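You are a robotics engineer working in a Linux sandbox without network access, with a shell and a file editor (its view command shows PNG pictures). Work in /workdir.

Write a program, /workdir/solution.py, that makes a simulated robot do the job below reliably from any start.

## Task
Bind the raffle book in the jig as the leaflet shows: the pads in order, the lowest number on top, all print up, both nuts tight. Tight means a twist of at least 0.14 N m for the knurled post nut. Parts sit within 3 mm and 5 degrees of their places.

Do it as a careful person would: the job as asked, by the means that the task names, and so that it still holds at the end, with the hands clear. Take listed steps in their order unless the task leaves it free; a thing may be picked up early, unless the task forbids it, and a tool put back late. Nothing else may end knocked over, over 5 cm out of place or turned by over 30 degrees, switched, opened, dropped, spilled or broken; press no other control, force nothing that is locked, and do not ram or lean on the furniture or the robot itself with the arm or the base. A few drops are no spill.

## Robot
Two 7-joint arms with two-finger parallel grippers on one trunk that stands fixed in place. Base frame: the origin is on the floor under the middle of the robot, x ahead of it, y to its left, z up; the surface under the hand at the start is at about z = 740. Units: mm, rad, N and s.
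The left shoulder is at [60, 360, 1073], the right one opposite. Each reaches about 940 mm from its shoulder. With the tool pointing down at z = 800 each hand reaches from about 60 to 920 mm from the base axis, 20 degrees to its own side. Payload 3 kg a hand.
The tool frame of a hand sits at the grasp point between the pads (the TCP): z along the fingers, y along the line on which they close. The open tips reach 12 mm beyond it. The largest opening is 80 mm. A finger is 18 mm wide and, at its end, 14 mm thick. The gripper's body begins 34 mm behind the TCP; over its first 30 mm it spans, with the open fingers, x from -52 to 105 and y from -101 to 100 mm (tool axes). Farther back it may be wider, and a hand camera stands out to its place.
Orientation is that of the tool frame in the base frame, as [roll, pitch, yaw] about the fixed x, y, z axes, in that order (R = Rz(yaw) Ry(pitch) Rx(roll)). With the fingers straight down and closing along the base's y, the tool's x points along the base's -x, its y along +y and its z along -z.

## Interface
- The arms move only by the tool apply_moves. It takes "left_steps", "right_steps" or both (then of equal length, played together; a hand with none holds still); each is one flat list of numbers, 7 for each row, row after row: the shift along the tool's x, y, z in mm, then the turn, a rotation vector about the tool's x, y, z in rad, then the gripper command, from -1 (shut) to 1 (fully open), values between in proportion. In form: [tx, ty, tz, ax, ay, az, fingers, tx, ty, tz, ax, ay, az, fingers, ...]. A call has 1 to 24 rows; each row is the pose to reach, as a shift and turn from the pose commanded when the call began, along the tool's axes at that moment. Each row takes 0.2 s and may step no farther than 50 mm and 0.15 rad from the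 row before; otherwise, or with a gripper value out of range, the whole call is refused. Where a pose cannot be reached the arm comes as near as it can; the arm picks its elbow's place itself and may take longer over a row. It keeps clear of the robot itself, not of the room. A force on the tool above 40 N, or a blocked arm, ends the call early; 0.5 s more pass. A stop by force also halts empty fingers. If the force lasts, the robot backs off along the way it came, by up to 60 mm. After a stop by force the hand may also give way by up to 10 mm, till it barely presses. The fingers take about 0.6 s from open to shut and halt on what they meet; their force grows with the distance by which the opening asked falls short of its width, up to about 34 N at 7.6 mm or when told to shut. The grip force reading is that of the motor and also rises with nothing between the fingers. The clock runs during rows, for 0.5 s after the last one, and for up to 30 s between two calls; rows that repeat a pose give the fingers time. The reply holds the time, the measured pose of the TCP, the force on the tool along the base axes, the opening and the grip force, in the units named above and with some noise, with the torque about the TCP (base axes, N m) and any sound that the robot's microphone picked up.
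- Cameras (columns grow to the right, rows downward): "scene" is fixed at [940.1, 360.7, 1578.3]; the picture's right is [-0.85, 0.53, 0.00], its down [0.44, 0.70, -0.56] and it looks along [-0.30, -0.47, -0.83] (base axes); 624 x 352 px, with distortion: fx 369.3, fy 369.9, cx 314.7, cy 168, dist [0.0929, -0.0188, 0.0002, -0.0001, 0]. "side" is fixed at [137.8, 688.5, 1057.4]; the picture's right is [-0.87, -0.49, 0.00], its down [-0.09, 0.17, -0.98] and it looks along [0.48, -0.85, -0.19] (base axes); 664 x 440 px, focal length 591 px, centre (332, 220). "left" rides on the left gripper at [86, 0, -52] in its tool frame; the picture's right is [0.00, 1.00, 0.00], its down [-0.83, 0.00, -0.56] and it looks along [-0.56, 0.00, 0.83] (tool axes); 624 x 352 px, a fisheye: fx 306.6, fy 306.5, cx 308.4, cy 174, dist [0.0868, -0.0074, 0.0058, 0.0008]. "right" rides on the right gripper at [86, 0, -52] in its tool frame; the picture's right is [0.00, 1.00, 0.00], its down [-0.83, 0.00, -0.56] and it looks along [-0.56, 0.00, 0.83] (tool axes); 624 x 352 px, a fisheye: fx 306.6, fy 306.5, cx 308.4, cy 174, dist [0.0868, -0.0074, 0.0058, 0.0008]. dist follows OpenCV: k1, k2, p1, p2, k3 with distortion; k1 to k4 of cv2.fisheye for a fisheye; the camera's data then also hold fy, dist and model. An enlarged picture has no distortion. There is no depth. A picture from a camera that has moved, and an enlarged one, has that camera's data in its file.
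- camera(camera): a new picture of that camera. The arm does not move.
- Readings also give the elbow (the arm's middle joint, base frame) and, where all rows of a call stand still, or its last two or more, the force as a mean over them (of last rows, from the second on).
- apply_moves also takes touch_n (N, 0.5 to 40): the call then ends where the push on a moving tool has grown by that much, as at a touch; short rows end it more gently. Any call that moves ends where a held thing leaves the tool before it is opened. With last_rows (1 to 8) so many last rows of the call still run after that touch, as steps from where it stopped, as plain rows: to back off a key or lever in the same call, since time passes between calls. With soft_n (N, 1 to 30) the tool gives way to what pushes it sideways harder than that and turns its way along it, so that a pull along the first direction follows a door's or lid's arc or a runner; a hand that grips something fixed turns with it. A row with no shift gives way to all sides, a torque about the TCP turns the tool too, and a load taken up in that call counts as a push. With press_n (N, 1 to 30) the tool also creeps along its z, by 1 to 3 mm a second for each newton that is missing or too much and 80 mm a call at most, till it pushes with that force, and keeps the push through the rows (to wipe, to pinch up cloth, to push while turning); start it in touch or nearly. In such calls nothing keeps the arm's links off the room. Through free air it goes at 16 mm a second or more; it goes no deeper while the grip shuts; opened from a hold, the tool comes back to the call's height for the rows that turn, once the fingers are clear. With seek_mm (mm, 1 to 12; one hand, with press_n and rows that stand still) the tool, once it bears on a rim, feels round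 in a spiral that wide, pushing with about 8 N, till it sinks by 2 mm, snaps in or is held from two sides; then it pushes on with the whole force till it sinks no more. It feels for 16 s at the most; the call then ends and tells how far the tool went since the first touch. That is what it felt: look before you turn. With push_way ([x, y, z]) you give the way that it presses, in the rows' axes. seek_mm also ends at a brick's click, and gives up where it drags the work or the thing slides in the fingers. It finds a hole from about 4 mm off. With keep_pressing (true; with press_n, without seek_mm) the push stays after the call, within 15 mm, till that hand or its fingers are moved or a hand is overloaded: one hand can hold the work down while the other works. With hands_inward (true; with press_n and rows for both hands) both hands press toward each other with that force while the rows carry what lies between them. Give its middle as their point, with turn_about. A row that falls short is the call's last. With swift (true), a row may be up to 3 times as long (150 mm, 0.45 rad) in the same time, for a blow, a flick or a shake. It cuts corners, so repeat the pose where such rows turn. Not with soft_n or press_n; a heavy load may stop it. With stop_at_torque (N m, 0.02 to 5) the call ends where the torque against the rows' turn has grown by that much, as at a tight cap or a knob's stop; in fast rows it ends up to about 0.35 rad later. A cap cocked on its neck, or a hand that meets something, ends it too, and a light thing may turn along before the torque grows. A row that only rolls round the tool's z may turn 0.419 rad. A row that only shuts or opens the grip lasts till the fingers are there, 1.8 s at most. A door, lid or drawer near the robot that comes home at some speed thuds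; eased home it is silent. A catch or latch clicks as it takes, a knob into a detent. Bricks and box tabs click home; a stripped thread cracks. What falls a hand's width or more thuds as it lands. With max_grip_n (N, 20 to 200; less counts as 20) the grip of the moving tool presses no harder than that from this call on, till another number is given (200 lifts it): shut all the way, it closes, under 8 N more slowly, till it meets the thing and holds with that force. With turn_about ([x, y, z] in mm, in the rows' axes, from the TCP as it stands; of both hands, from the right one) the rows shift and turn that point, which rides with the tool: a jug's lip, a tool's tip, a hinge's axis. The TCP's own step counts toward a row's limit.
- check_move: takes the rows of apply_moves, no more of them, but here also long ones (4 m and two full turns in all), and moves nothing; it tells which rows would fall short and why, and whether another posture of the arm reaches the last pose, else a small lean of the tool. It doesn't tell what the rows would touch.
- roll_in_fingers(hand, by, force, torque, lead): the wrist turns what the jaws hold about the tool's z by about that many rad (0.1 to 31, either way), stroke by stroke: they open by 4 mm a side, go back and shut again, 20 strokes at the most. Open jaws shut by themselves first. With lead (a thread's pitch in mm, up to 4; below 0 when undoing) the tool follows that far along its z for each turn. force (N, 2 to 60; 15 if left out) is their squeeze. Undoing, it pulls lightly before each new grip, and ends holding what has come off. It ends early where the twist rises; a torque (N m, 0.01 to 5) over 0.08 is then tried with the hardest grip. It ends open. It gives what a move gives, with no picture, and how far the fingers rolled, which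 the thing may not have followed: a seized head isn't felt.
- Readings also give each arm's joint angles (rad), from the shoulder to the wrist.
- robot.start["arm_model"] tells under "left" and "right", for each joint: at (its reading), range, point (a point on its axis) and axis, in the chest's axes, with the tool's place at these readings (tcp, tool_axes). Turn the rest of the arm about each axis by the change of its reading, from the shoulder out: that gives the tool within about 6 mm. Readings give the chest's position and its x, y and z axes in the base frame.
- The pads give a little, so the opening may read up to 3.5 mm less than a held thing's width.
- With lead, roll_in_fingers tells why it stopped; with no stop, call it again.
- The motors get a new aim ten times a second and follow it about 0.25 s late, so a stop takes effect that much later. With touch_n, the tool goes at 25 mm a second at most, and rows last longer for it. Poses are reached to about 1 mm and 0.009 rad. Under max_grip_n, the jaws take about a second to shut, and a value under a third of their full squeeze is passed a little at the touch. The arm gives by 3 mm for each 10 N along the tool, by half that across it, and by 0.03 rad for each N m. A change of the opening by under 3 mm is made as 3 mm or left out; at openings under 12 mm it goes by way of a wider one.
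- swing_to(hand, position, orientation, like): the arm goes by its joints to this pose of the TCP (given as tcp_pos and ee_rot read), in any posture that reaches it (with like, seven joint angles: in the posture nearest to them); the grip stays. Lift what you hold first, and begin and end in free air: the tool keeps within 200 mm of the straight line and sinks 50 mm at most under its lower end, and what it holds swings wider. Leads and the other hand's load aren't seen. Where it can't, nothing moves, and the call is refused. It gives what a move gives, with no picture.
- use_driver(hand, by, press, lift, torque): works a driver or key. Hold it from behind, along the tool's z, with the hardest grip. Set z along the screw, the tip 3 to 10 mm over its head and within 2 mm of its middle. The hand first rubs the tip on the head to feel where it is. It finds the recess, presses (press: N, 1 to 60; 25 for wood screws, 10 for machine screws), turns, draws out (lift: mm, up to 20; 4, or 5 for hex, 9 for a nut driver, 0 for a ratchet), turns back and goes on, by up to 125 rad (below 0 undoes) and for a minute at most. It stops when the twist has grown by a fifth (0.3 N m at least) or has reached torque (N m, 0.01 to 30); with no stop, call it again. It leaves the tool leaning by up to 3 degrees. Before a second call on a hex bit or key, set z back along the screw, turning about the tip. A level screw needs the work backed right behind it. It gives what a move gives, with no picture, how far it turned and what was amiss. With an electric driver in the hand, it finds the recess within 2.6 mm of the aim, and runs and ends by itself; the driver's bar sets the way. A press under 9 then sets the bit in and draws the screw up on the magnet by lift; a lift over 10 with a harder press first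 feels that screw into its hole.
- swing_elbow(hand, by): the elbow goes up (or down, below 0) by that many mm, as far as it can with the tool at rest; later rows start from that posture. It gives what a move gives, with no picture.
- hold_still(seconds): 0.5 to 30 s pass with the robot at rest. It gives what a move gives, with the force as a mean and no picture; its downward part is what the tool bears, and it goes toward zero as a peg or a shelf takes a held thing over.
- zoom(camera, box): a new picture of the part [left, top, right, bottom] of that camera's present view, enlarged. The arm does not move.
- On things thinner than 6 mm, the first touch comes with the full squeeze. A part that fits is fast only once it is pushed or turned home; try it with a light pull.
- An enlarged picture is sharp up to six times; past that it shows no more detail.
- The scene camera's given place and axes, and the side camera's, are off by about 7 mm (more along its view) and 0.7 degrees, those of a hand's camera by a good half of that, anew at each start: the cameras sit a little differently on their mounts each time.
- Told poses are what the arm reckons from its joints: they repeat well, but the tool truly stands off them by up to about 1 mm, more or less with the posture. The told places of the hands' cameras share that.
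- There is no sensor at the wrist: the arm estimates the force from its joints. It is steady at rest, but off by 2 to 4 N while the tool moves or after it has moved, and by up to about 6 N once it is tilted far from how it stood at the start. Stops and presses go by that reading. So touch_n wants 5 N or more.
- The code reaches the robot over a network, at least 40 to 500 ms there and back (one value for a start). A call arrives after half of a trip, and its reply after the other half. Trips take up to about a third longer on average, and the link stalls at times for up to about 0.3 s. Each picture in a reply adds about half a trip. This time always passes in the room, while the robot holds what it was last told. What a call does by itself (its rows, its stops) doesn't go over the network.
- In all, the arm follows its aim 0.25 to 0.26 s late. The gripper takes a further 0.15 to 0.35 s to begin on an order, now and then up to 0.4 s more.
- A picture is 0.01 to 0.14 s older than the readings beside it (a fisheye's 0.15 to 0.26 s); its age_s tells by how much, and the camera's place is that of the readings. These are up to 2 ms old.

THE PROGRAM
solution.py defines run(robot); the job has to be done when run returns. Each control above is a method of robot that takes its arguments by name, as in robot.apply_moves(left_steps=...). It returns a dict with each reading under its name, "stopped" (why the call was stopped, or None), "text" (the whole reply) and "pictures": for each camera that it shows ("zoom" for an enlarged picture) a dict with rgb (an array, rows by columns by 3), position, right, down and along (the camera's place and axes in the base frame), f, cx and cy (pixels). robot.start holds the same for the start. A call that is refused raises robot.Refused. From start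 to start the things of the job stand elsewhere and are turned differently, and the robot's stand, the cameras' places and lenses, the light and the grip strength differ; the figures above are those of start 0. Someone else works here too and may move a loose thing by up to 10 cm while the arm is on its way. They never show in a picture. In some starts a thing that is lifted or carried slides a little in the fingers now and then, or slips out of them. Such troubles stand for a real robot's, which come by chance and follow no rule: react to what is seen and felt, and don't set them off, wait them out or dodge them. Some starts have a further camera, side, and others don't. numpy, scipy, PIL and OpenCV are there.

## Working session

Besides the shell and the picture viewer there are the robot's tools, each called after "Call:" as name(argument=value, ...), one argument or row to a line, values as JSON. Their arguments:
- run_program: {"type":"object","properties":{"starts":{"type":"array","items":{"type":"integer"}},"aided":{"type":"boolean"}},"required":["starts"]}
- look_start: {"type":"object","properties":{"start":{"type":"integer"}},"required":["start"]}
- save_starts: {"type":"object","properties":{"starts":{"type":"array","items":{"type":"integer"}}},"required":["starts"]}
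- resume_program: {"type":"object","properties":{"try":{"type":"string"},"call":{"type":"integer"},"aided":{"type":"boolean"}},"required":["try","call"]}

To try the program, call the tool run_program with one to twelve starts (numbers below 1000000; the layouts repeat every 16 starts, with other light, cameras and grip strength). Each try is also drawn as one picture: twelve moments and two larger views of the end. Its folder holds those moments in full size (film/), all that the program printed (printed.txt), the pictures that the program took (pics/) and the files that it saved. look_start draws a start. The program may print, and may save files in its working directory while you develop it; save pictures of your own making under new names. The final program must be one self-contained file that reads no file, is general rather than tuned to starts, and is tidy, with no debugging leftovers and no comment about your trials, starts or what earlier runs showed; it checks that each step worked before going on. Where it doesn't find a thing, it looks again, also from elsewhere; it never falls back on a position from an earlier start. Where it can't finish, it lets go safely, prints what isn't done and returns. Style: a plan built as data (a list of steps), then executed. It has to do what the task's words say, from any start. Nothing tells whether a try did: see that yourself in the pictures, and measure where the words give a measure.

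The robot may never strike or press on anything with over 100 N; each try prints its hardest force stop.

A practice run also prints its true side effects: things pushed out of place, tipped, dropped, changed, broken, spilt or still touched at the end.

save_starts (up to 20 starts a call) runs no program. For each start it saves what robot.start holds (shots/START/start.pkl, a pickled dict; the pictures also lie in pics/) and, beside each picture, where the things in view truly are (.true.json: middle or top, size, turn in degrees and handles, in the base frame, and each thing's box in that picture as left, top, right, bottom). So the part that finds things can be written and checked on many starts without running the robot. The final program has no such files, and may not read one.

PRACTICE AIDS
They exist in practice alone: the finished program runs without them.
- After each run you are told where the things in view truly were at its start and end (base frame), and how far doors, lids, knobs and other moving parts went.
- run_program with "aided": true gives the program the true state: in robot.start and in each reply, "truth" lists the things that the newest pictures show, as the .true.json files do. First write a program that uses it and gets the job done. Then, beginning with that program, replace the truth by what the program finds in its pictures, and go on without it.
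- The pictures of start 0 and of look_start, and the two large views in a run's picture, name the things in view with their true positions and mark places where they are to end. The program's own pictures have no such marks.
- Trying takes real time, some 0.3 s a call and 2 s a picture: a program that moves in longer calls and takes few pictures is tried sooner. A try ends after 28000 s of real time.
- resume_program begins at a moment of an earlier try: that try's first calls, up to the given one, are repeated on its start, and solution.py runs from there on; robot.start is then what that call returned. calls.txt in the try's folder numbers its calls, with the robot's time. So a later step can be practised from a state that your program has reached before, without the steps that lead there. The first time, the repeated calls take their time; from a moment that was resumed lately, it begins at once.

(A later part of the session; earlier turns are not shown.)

Call:
run_program(
  starts=[112,113,114,115,116,117,118,119,120,121,122,123],
)

```text
start 112: the program ran to its end; ended at 1393 s after 711 calls; force stops 0; side effects: none; picture: runs/036_start112/film.png
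truly, at the start (base frame, mm): back board with posts middle [462.0, -140.0, 777.0], turned 177.0 degrees; orange ticket pad middle [520.0, -386.0, 756.0], turned -78.0 degrees; blue ticket pad middle [719.0, 139.0, 756.0], turned -113.0 degrees; green ticket pad middle [434.0, -402.0, 756.0], turned -78.0 degrees; pink ticket pad middle [638.0, 170.0, 756.0], turned -109.0 degrees; yellow ticket pad middle [605.0, -370.0, 756.0], turned -81.0 degrees; white ticket pad middle [801.0, 108.0, 756.0], turned -110.0 degrees; lettered cover board middle [690.0, -353.0, 754.0], turned -79.0 degrees; clamp strip middle [786.0, -100.0, 754.0], turned -88.0 degrees; knurled post nut middle [692.0, -114.0, 746.0], turned 129.0 degrees; knurled post nut middle [717.0, -21.0, 746.0], turned 77.0 degrees; pad rest middle [562.0, -378.0, 746.0], turned -79.0 degrees; pad rest middle [678.0, 155.0, 746.0], turned -111.0 degrees; strip rest middle [786.0, -100.0, 746.0], turned -88.0 degrees
truly, at the end (base frame, mm): back board with posts middle [605.0, -121.0, 789.0], turned -90.0 degrees; orange ticket pad middle [605.0, -121.0, 760.0], turned -91.0 degrees; blue ticket pad middle [605.0, -121.0, 768.0], turned -90.0 degrees; green ticket pad middle [605.0, -121.0, 775.0], turned -90.0 degrees; pink ticket pad middle [605.0, -120.0, 783.0], turned -90.0 degrees; yellow ticket pad middle [605.0, -121.0, 791.0], turned -90.0 degrees; white ticket pad middle [605.0, -121.0, 799.0], turned -90.0 degrees; lettered cover board middle [605.0, -121.0, 805.0], turned -90.0 degrees; clamp strip middle [622.0, -121.0, 809.0], turned -90.0 degrees; knurled post nut middle [622.0, -171.0, 818.0], turned 164.0 degrees; knurled post nut middle [623.0, -71.0, 818.0], turned -47.0 degrees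; pad rest middle [562.0, -378.0, 746.0], turned -79.0 degrees
thread the cover on the posts: the part slipped out of the fingers
thread the cover on the posts: the cover is nowhere to be seen
thread the clamp strip on the posts: the part slipped out of the fingers

start 113: the program ran to its end; ended at 1102 s after 571 calls; force stops 0; side effects: none; picture: runs/036_start113/film.png
truly, at the start (base frame, mm): back board with posts middle [456.0, 78.0, 785.0], turned 33.0 degrees; orange ticket pad middle [600.0, -406.0, 756.0], turned -81.0 degrees; blue ticket pad middle [695.0, 154.0, 756.0], turned -93.0 degrees; green ticket pad middle [514.0, -417.0, 756.0], turned -82.0 degrees; pink ticket pad middle [608.0, 156.0, 756.0], turned -90.0 degrees; yellow ticket pad middle [687.0, -395.0, 756.0], turned -85.0 degrees; white ticket pad middle [782.0, 152.0, 756.0], turned -90.0 degrees; lettered cover board middle [773.0, -385.0, 754.0], turned -83.0 degrees; clamp strip middle [743.0, -149.0, 754.0], turned -80.0 degrees; knurled post nut middle [730.0, -45.0, 746.0], turned -29.0 degrees; knurled post nut middle [488.0, -126.0, 746.0], turned -44.0 degrees; pad rest middle [651.0, 155.0, 746.0], turned -91.0 degrees; pad rest middle [643.0, -401.0, 746.0], turned -83.0 degrees; strip rest middle [743.0, -149.0, 746.0], turned -80.0 degrees
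truly, at the end (base frame, mm): back board with posts middle [605.0, -121.0, 789.0], turned -90.0 degrees; orange ticket pad middle [605.0, -121.0, 760.0], turned -90.0 degrees; blue ticket pad middle [605.0, -120.0, 767.0], turned -91.0 degrees; green ticket pad middle [605.0, -120.0, 775.0], turned -91.0 degrees; pink ticket pad middle [605.0, -120.0, 783.0], turned -90.0 degrees; yellow ticket pad middle [604.0, -120.0, 791.0], turned -90.0 degrees; white ticket pad middle [604.0, -120.0, 799.0], turned -90.0 degrees; lettered cover board middle [605.0, -120.0, 805.0], turned -91.0 degrees; clamp strip middle [622.0, -121.0, 810.0], turned -90.0 degrees; knurled post nut middle [622.0, -171.0, 818.0], turned 157.0 degrees; knurled post nut middle [623.0, -71.0, 818.0], turned -103.0 degrees; pad rest middle [643.0, -401.0, 746.0], turned -83.0 degrees

start 114: the program ran to its end; ended at 878 s after 556 calls; force stops 0; side effects: none; picture: runs/036_start114/film.png
truly, at the start (base frame, mm): back board with posts middle [377.0, 231.0, 784.0], turned 156.0 degrees; orange ticket pad middle [535.0, -372.0, 756.0], turned -81.0 degrees; blue ticket pad middle [602.0, 147.0, 756.0], turned -92.0 degrees; green ticket pad middle [449.0, -383.0, 756.0], turned -82.0 degrees; pink ticket pad middle [515.0, 146.0, 756.0], turned -88.0 degrees; yellow ticket pad middle [621.0, -361.0, 756.0], turned -85.0 degrees; white ticket pad middle [689.0, 147.0, 756.0], turned -89.0 degrees; lettered cover board middle [708.0, -350.0, 754.0], turned -83.0 degrees; clamp strip middle [773.0, -111.0, 754.0], turned -103.0 degrees; knurled post nut middle [706.0, 16.0, 746.0], turned 12.0 degrees; knurled post nut middle [502.0, -146.0, 746.0], turned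 20.0 degrees; pad rest middle [578.0, -366.0, 746.0], turned -83.0 degrees; pad rest middle [558.0, 147.0, 746.0], turned -90.0 degrees; strip rest middle [773.0, -111.0, 746.0], turned -103.0 degrees
truly, at the end (base frame, mm): back board with posts middle [605.0, -121.0, 789.0], turned -90.0 degrees; orange ticket pad middle [605.0, -121.0, 760.0], turned -90.0 degrees; blue ticket pad middle [605.0, -121.0, 767.0], turned -90.0 degrees; green ticket pad middle [605.0, -121.0, 775.0], turned -90.0 degrees; pink ticket pad middle [605.0, -120.0, 783.0], turned -90.0 degrees; yellow ticket pad middle [605.0, -121.0, 791.0], turned -90.0 degrees; white ticket pad middle [604.0, -120.0, 799.0], turned -90.0 degrees; lettered cover board middle [605.0, -121.0, 805.0], turned -90.0 degrees; clamp strip middle [622.0, -121.0, 809.0], turned -90.0 degrees; knurled post nut middle [623.0, -71.0, 818.0], turned -97.0 degrees; knurled post nut middle [622.0, -171.0, 818.0], turned -145.0 degrees; pad rest middle [578.0, -366.0, 746.0], turned -83.0 degrees; pad rest middle [558.0, 147.0, 746.0], turned -90.0 degrees

start 115: the program ran to its end; ended at 1072 s after 593 calls; force stops 0; side effects: none; picture: runs/036_start115/film.png
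truly, at the start (base frame, mm): back board with posts middle [402.0, 122.0, 783.0], turned 53.0 degrees; orange ticket pad middle [621.0, -371.0, 756.0], turned -83.0 degrees; blue ticket pad middle [666.0, 170.0, 756.0], turned -84.0 degrees; green ticket pad middle [535.0, -379.0, 756.0], turned -84.0 degrees; pink ticket pad middle [580.0, 158.0, 756.0], turned -80.0 degrees; yellow ticket pad middle [708.0, -364.0, 756.0], turned -87.0 degrees; white ticket pad middle [752.0, 183.0, 756.0], turned -81.0 degrees; lettered cover board middle [795.0, -356.0, 754.0], turned -85.0 degrees; clamp strip middle [727.0, -26.0, 754.0], turned -100.0 degrees; knurled post nut middle [819.0, -174.0, 746.0], turned 123.0 degrees; knurled post nut middle [512.0, -37.0, 746.0], turned -11.0 degrees; pad rest middle [622.0, 164.0, 746.0], turned -82.0 degrees; strip rest middle [727.0, -26.0, 746.0], turned -100.0 degrees; pad rest middle [664.0, -368.0, 746.0], turned -85.0 degrees
truly, at the end (base frame, mm): back board with posts middle [605.0, -120.0, 789.0], turned -90.0 degrees; orange ticket pad middle [605.0, -121.0, 760.0], turned -90.0 degrees; blue ticket pad middle [605.0, -120.0, 767.0], turned -90.0 degrees; green ticket pad middle [604.0, -120.0, 775.0], turned -90.0 degrees; pink ticket pad middle [605.0, -120.0, 783.0], turned -90.0 degrees; yellow ticket pad middle [605.0, -121.0, 791.0], turned -90.0 degrees; white ticket pad middle [605.0, -120.0, 799.0], turned -90.0 degrees; lettered cover board middle [605.0, -120.0, 805.0], turned -90.0 degrees; clamp strip middle [622.0, -120.0, 810.0], turned -90.0 degrees; knurled post nut middle [622.0, -170.0, 818.0], turned -3.0 degrees; knurled post nut middle [623.0, -70.0, 818.0], turned -121.0 degrees;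 pad rest middle [664.0, -368.0, 746.0], turned -85.0 degrees; pad rest middle [622.0, 164.0, 746.0], turned -82.0 degrees

start 116: the program ran to its end; ended at 1017 s after 634 calls; force stops 0; side effects: none; picture: runs/036_start116/film.png
truly, at the start (base frame, mm): back board with posts middle [567.0, -17.0, 782.0], turned -114.0 degrees; orange ticket pad middle [581.0, -365.0, 756.0], turned -70.0 degrees; blue ticket pad middle [776.0, 140.0, 756.0], turned -97.0 degrees; green ticket pad middle [498.0, -392.0, 756.0], turned -71.0 degrees; pink ticket pad middle [689.0, 148.0, 756.0], turned -94.0 degrees; yellow ticket pad middle [663.0, -338.0, 756.0], turned -74.0 degrees; white ticket pad middle [862.0, 132.0, 756.0], turned -94.0 degrees; lettered cover board middle [746.0, -310.0, 754.0], turned -72.0 degrees; clamp strip middle [797.0, -105.0, 754.0], turned -100.0 degrees; knurled post nut middle [865.0, -52.0, 746.0], turned -105.0 degrees; knurled post nut middle [751.0, 5.0, 746.0], turned -24.0 degrees; pad rest middle [621.0, -352.0, 746.0], turned -72.0 degrees; pad rest middle [732.0, 144.0, 746.0], turned -95.0 degrees; strip rest middle [797.0, -105.0, 746.0], turned -100.0 degrees
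truly, at the end (base frame, mm): back board with posts middle [655.0, -121.0, 789.0], turned -90.0 degrees; orange ticket pad middle [655.0, -121.0, 760.0], turned -91.0 degrees; blue ticket pad middle [655.0, -121.0, 768.0], turned -90.0 degrees; green ticket pad middle [655.0, -121.0, 775.0], turned -90.0 degrees; pink ticket pad middle [655.0, -120.0, 783.0], turned -90.0 degrees; yellow ticket pad middle [655.0, -120.0, 791.0], turned -91.0 degrees; white ticket pad middle [654.0, -121.0, 799.0], turned -90.0 degrees; lettered cover board middle [654.0, -121.0, 805.0], turned -90.0 degrees; clamp strip middle [672.0, -121.0, 809.0], turned -90.0 degrees; knurled post nut middle [673.0, -71.0, 818.0], turned 44.0 degrees; knurled post nut middle [672.0, -171.0, 818.0], turned 138.0 degrees; pad rest middle [621.0, -352.0, 746.0], turned -72.0 degrees

start 117: the program ran to its end; ended at 1767 s after 951 calls; force stops 1, the hardest at 40 N; side effects: none; picture: runs/036_start117/film.png
truly, at the start (base frame, mm): back board with posts middle [537.0, 13.0, 789.0], turned 143.0 degrees; orange ticket pad middle [546.0, -288.0, 756.0], turned -85.0 degrees; blue ticket pad middle [655.0, 206.0, 756.0], turned -94.0 degrees; green ticket pad middle [459.0, -293.0, 756.0], turned -86.0 degrees; pink ticket pad middle [568.0, 208.0, 756.0], turned -90.0 degrees; yellow ticket pad middle [633.0, -283.0, 756.0], turned -89.0 degrees; white ticket pad middle [742.0, 203.0, 756.0], turned -91.0 degrees; lettered cover board middle [720.0, -278.0, 754.0], turned -87.0 degrees; clamp strip middle [755.0, -92.0, 754.0], turned -56.0 degrees; knurled post nut middle [657.0, 100.0, 746.0], turned 67.0 degrees; pad rest middle [589.0, -285.0, 746.0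], turned -87.0 degrees; strip rest middle [755.0, -92.0, 746.0], turned -56.0 degrees; pad rest middle [611.0, 207.0, 746.0], turned -92.0 degrees
truly, at the end (base frame, mm): back board with posts middle [605.0, -20.0, 789.0], turned -90.0 degrees; orange ticket pad middle [605.0, -20.0, 760.0], turned -91.0 degrees; blue ticket pad middle [605.0, -21.0, 767.0], turned -90.0 degrees; green ticket pad middle [605.0, -20.0, 775.0], turned -90.0 degrees; pink ticket pad middle [604.0, -20.0, 783.0], turned -90.0 degrees; yellow ticket pad middle [605.0, -21.0, 791.0], turned -90.0 degrees; white ticket pad middle [604.0, -20.0, 799.0], turned -90.0 degrees; lettered cover board middle [604.0, -20.0, 805.0], turned -90.0 degrees; clamp strip middle [622.0, -21.0, 810.0], turned -90.0 degrees; knurled post nut middle [622.0, -71.0, 818.0], turned 36.0 degrees; knurled post nut middle [623.0, 29.0, 818.0], turned 24.0 degrees; pad rest middle [589.0, -285.0, 746.0], turned -87.0 degrees; pad rest middle [611.0, 207.0, 746.0], turned -92.0 degrees
thread the yellow pad on the posts: the part slipped out of the fingers
tighten the left nut: the fingers met something beside the nut
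tighten the left nut: the fingers met something beside the nut
tighten the left nut: the fingers met something beside the nut
tighten the left nut: the fingers met something beside the nut
tighten the left nut: the fingers met something beside the nut
tighten the left nut: the fingers met something beside the nut
tighten the left nut: the fingers met something beside the nut
tighten the left nut: the fingers met something beside the nut
tighten the left nut: the fingers met something beside the nut
tighten the left nut: the fingers met something beside the nut
tighten the left nut: the fingers met something beside the nut
tighten the left nut: the fingers met something beside the nut
tighten the left nut: the fingers met something beside the nut
tighten the left nut: the fingers met something beside the nut
put a nut on the right post: the nut no longer lies where it was seen
put a nut on the right post: the nut does not sit in the fingers as expected
put a nut on the right post: the part slipped out of the fingers

start 118: the program ran to its end; ended at 1053 s after 615 calls; force stops 0; side effects: none; picture: runs/036_start118/film.png
truly, at the start (base frame, mm): back board with posts middle [545.0, -47.0, 784.0], turned -39.0 degrees; orange ticket pad middle [674.0, -405.0, 756.0], turned -73.0 degrees; blue ticket pad middle [773.0, 97.0, 756.0], turned -95.0 degrees; green ticket pad middle [590.0, -428.0, 756.0], turned -73.0 degrees; pink ticket pad middle [686.0, 101.0, 756.0], turned -91.0 degrees; yellow ticket pad middle [758.0, -382.0, 756.0], turned -76.0 degrees; white ticket pad middle [860.0, 93.0, 756.0], turned -92.0 degrees; lettered cover board middle [842.0, -359.0, 754.0], turned -74.0 degrees; clamp strip middle [834.0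, -157.0, 754.0], turned -87.0 degrees; knurled post nut middle [572.0, -269.0, 746.0], turned -3.0 degrees; knurled post nut middle [688.0, -13.0, 746.0], turned -68.0 degrees; pad rest middle [729.0, 99.0, 746.0], turned -93.0 degrees; pad rest middle [715.0, -394.0, 746.0], turned -74.0 degrees; strip rest middle [834.0, -157.0, 746.0], turned -87.0 degrees
truly, at the end (base frame, mm): back board with posts middle [655.0, -171.0, 789.0], turned -90.0 degrees; orange ticket pad middle [654.0, -171.0, 760.0], turned -90.0 degrees; blue ticket pad middle [655.0, -170.0, 767.0], turned -90.0 degrees; green ticket pad middle [655.0, -171.0, 775.0], turned -90.0 degrees; pink ticket pad middle [655.0, -170.0, 783.0], turned -90.0 degrees; yellow ticket pad middle [654.0, -171.0, 791.0], turned -91.0 degrees; white ticket pad middle [655.0, -170.0, 799.0], turned -90.0 degrees; lettered cover board middle [654.0, -170.0, 805.0], turned -90.0 degrees; clamp strip middle [672.0, -170.0, 810.0], turned -90.0 degrees; knurled post nut middle [673.0, -121.0, 818.0], turned 114.0 degrees; knurled post nut middle [672.0, -221.0, 818.0], turned 77.0 degrees; pad rest middle [715.0, -393.0, 746.0], turned -74.0 degrees
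thread the green pad on the posts: the part slipped out of the fingers
thread the white pad on the posts: the fingers met something beside the white pad

start 119: the program ran to its end; ended at 2239 s after 964 calls; force stops 1, the hardest at 40 N; side effects: none; picture: runs/036_start119/film.png
truly, at the start (base frame, mm): back board with posts middle [472.0, -93.0, 777.0], turned -94.0 degrees; orange ticket pad middle [547.0, -331.0, 756.0], turned -90.0 degrees; blue ticket pad middle [693.0, 140.0, 756.0], turned -84.0 degrees; green ticket pad middle [460.0, -330.0, 756.0], turned -90.0 degrees; pink ticket pad middle [607.0, 128.0, 756.0], turned -80.0 degrees; yellow ticket pad middle [634.0, -333.0, 756.0], turned -93.0 degrees; white ticket pad middle [779.0, 152.0, 756.0], turned -81.0 degrees; lettered cover board middle [721.0, -334.0, 754.0], turned -91.0 degrees; clamp strip middle [763.0, -129.0, 754.0], turned -80.0 degrees; knurled post nut middle [707.0, -208.0, 746.0], turned 25.0 degrees; knurled post nut middle [481.0, -211.0, 746.0], turned 176.0 degrees; pad rest middle [649.0, 134.0, 746.0], turned -82.0 degrees; pad rest middle [590.0, -332.0, 746.0], turned -91.0 degrees; strip rest middle [763.0, -129.0, 746.0], turned -80.0 degrees
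truly, at the end (base frame, mm): back board with posts middle [606.0, -120.0, 789.0], turned -90.0 degrees; orange ticket pad middle [606.0, -120.0, 760.0], turned -90.0 degrees; blue ticket pad middle [606.0, -119.0, 768.0], turned -91.0 degrees; green ticket pad middle [606.0, -119.0, 776.0], turned -90.0 degrees; pink ticket pad middle [606.0, -119.0, 784.0], turned -90.0 degrees; yellow ticket pad middle [605.0, -119.0, 792.0], turned -90.0 degrees; white ticket pad middle [606.0, -119.0, 800.0], turned -90.0 degrees; lettered cover board middle [606.0, -119.0, 806.0], turned -90.0 degrees; clamp strip middle [623.0, -120.0, 810.0], turned -90.0 degrees; knurled post nut middle [481.0, -129.0, 746.0], turned 143.0 degrees; knurled post nut middle [623.0, -70.0, 820.0], turned 97.0 degrees; pad rest middle [590.0, -332.0, 746.0], turned -91.0 degrees
put a nut on the left post: the nut does not go on its post
put a nut on the left post: the nut does not go on its post
put a nut on the left post: the nut does not go on its post
put a nut on the left post: the nut does not go on its post
put a nut on the left post: the nut does not go on its post
put a nut on the left post: the nut no longer lies where it was seen
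put a nut on the left post: the nut does not go on its post
put a nut on the left post: the nut does not go on its post
put a nut on the left post: the nut does not go on its post
put a nut on the left post: the nut does not go on its post
put a nut on the left post: the nut does not go on its post
put a nut on the left post: the nut does not go on its post
put a nut on the left post: the nut does not go on its post
put a nut on the left post: the nut does not go on its post
not done: put a nut on the left post
not done: tighten the left nut
not done: put a nut on the right post
not done: tighten the right nut
not done: make sure that the left nut is still tight

start 120: the program ran to its end; ended at 915 s after 564 calls; force stops 0; side effects: none; picture: runs/036_start120/film.png
truly, at the start (base frame, mm): back board with posts middle [480.0, -4.0, 783.0], turned 25.0 degrees; orange ticket pad middle [609.0, -377.0, 756.0], turned -69.0 degrees; blue ticket pad middle [697.0, 205.0, 756.0], turned -112.0 degrees; green ticket pad middle [527.0, -406.0, 756.0], turned -69.0 degrees; pink ticket pad middle [615.0, 234.0, 756.0], turned -108.0 degrees; yellow ticket pad middle [691.0, -347.0, 756.0], turned -72.0 degrees; white ticket pad middle [779.0, 176.0, 756.0], turned -109.0 degrees; lettered cover board middle [773.0, -318.0, 754.0], turned -70.0 degrees; clamp strip middle [736.0, -122.0, 754.0], turned -78.0 degrees; knurled post nut middle [685.0, 47.0, 746.0], turned -22.0 degrees; knurled post nut middle [594.0, 78.0, 746.0], turned -7.0 degrees; strip rest middle [736.0, -122.0, 746.0], turned -78.0 degrees; pad rest middle [655.0, 220.0, 746.0], turned -110.0 degrees; pad rest middle [649.0, -362.0, 746.0], turned -70.0 degrees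; leaflet middle [974.0, -70.0, 873.0], turned -90.0 degrees
truly, at the end (base frame, mm): back board with posts middle [605.0, -70.0, 789.0], turned -90.0 degrees; orange ticket pad middle [605.0, -71.0, 760.0], turned -90.0 degrees; blue ticket pad middle [605.0, -70.0, 767.0], turned -90.0 degrees; green ticket pad middle [605.0, -71.0, 775.0], turned -90.0 degrees; pink ticket pad middle [605.0, -71.0, 783.0], turned -91.0 degrees; yellow ticket pad middle [604.0, -71.0, 791.0], turned -90.0 degrees; white ticket pad middle [605.0, -71.0, 799.0], turned -90.0 degrees; lettered cover board middle [605.0, -71.0, 805.0], turned -90.0 degrees; clamp strip middle [622.0, -70.0, 809.0], turned -90.0 degrees; knurled post nut middle [622.0, -121.0, 818.0], turned 155.0 degrees; knurled post nut middle [623.0, -21.0, 818.0], turned -121.0 degrees; pad rest middle [649.0, -362.0, 746.0], turned -70.0 degrees; pad rest middle [655.0, 220.0, 746.0], turned -110.0 degrees

start 121: the program ran to its end; ended at 1137 s after 629 calls; force stops 0; side effects: none; picture: runs/036_start121/film.png
truly, at the start (base frame, mm): back board with posts middle [518.0, 124.0, 789.0], turned 45.0 degrees; orange ticket pad middle [534.0, -350.0, 756.0], turned -77.0 degrees; blue ticket pad middle [717.0, 121.0, 756.0], turned -104.0 degrees; green ticket pad middle [449.0, -367.0, 756.0], turned -78.0 degrees; pink ticket pad middle [632.0, 139.0, 756.0], turned -101.0 degrees; yellow ticket pad middle [620.0, -333.0, 756.0], turned -81.0 degrees; white ticket pad middle [802.0, 103.0, 756.0], turned -101.0 degrees; lettered cover board middle [705.0, -316.0, 754.0], turned -79.0 degrees; clamp strip middle [766.0, -62.0, 754.0], turned -73.0 degrees; knurled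 post nut middle [484.0, -152.0, 746.0], turned -130.0 degrees; knurled post nut middle [688.0, -14.0, 746.0], turned 124.0 degrees; strip rest middle [766.0, -62.0, 746.0], turned -73.0 degrees; pad rest middle [577.0, -342.0, 746.0], turned -79.0 degrees; pad rest middle [674.0, 130.0, 746.0], turned -102.0 degrees; leaflet middle [974.0, -120.0, 873.0], turned -90.0 degrees
truly, at the end (base frame, mm): back board with posts middle [605.0, -121.0, 789.0], turned -90.0 degrees; orange ticket pad middle [604.0, -121.0, 760.0], turned -90.0 degrees; blue ticket pad middle [605.0, -121.0, 768.0], turned -91.0 degrees; green ticket pad middle [605.0, -121.0, 775.0], turned -91.0 degrees; pink ticket pad middle [605.0, -120.0, 783.0], turned -90.0 degrees; yellow ticket pad middle [605.0, -121.0, 791.0], turned -91.0 degrees; white ticket pad middle [605.0, -120.0, 799.0], turned -90.0 degrees; lettered cover board middle [604.0, -121.0, 805.0], turned -90.0 degrees; clamp strip middle [623.0, -121.0, 809.0], turned -90.0 degrees; knurled post nut middle [622.0, -171.0, 818.0], turned 77.0 degrees; knurled post nut middle [623.0, -71.0, 818.0], turned -49.0 degrees; pad rest middle [577.0, -342.0, 746.0], turned -79.0 degrees
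thread the cover on the posts: the part slipped out of the fingers
put a nut on the left post: the part slipped out of the fingers

start 122: the program ran to its end; ended at 1078 s after 597 calls; force stops 0; side effects: none; picture: runs/036_start122/film.png
truly, at the start (base frame, mm): back board with posts middle [424.0, 307.0, 785.0], turned 174.0 degrees; orange ticket pad middle [523.0, -290.0, 756.0], turned -92.0 degrees; blue ticket pad middle [683.0, 238.0, 756.0], turned -100.0 degrees; green ticket pad middle [436.0, -284.0, 756.0], turned -93.0 degrees; pink ticket pad middle [597.0, 250.0, 756.0], turned -97.0 degrees; yellow ticket pad middle [610.0, -296.0, 756.0], turned -96.0 degrees; white ticket pad middle [769.0, 226.0, 756.0], turned -97.0 degrees; lettered cover board middle [696.0, -302.0, 754.0], turned -94.0 degrees; clamp strip middle [754.0, -88.0, 754.0], turned -63.0 degrees; knurled post nut middle [816.0, 27.0, 746.0], turned -50.0 degrees; knurled post nut middle [706.0, 44.0, 746.0], turned 87.0 degrees; strip rest middle [754.0, -88.0, 746.0], turned -63.0 degrees; pad rest middle [640.0, 244.0, 746.0], turned -98.0 degrees; pad rest middle [566.0, -293.0, 746.0], turned -94.0 degrees; leaflet middle [976.0, -52.0, 873.0], turned -91.0 degrees
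truly, at the end (base frame, mm): back board with posts middle [605.0, -20.0, 789.0], turned -90.0 degrees; orange ticket pad middle [604.0, -20.0, 760.0], turned -90.0 degrees; blue ticket pad middle [605.0, -20.0, 767.0], turned -90.0 degrees; green ticket pad middle [605.0, -20.0, 775.0], turned -90.0 degrees; pink ticket pad middle [606.0, -20.0, 783.0], turned -90.0 degrees; yellow ticket pad middle [606.0, -20.0, 791.0], turned -90.0 degrees; white ticket pad middle [605.0, -20.0, 799.0], turned -90.0 degrees; lettered cover board middle [604.0, -20.0, 805.0], turned -90.0 degrees; clamp strip middle [623.0, -20.0, 809.0], turned -90.0 degrees; knurled post nut middle [622.0, -70.0, 818.0], turned 13.0 degrees; knurled post nut middle [623.0, 30.0, 818.0], turned 27.0 degrees; pad rest middle [566.0, -293.0, 746.0], turned -94.0 degrees; pad rest middle [640.0, 244.0, 746.0], turned -98.0 degrees
thread the pink pad on the posts: the part slipped out of the fingers

start 123: the program ran to its end; ended at 1183 s after 601 calls; force stops 0; side effects: none; picture: runs/036_start123/film.png
truly, at the start (base frame, mm): back board with posts middle [493.0, 276.0, 787.0], turned -53.0 degrees; orange ticket pad middle [628.0, -252.0, 756.0], turned -93.0 degrees; blue ticket pad middle [724.0, 208.0, 756.0], turned -105.0 degrees; green ticket pad middle [542.0, -245.0, 756.0], turned -94.0 degrees; pink ticket pad middle [639.0, 227.0, 756.0], turned -101.0 degrees; yellow ticket pad middle [715.0, -260.0, 756.0], turned -97.0 degrees; white ticket pad middle [809.0, 189.0, 756.0], turned -102.0 degrees; lettered cover board middle [802.0, -267.0, 754.0], turned -95.0 degrees; clamp strip middle [756.0, -90.0, 754.0], turned -88.0 degrees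; knurled post nut middle [782.0, 26.0, 746.0], turned -137.0 degrees; knurled post nut middle [564.0, -100.0, 746.0], turned 174.0 degrees; pad rest middle [671.0, -256.0, 746.0], turned -95.0 degrees; strip rest middle [756.0, -90.0, 746.0], turned -88.0 degrees; pad rest middle [681.0, 217.0, 746.0], turned -103.0 degrees
truly, at the end (base frame, mm): back board with posts middle [655.0, -20.0, 789.0], turned -90.0 degrees; orange ticket pad middle [655.0, -20.0, 760.0], turned -90.0 degrees; blue ticket pad middle [655.0, -21.0, 767.0], turned -91.0 degrees; green ticket pad middle [654.0, -20.0, 775.0], turned -91.0 degrees; pink ticket pad middle [654.0, -21.0, 783.0], turned -90.0 degrees; yellow ticket pad middle [655.0, -20.0, 791.0], turned -90.0 degrees; white ticket pad middle [655.0, -21.0, 799.0], turned -90.0 degrees; lettered cover board middle [655.0, -20.0, 805.0], turned -90.0 degrees; clamp strip middle [672.0, -21.0, 810.0], turned -90.0 degrees; knurled post nut middle [672.0, -70.0, 818.0], turned -46.0 degrees; knurled post nut middle [673.0, 30.0, 818.0], turned 104.0 degrees; pad rest middle [671.0, -256.0, 746.0], turned -95.0 degrees; pad rest middle [681.0, 217.0, 746.0], turned -103.0 degrees
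```

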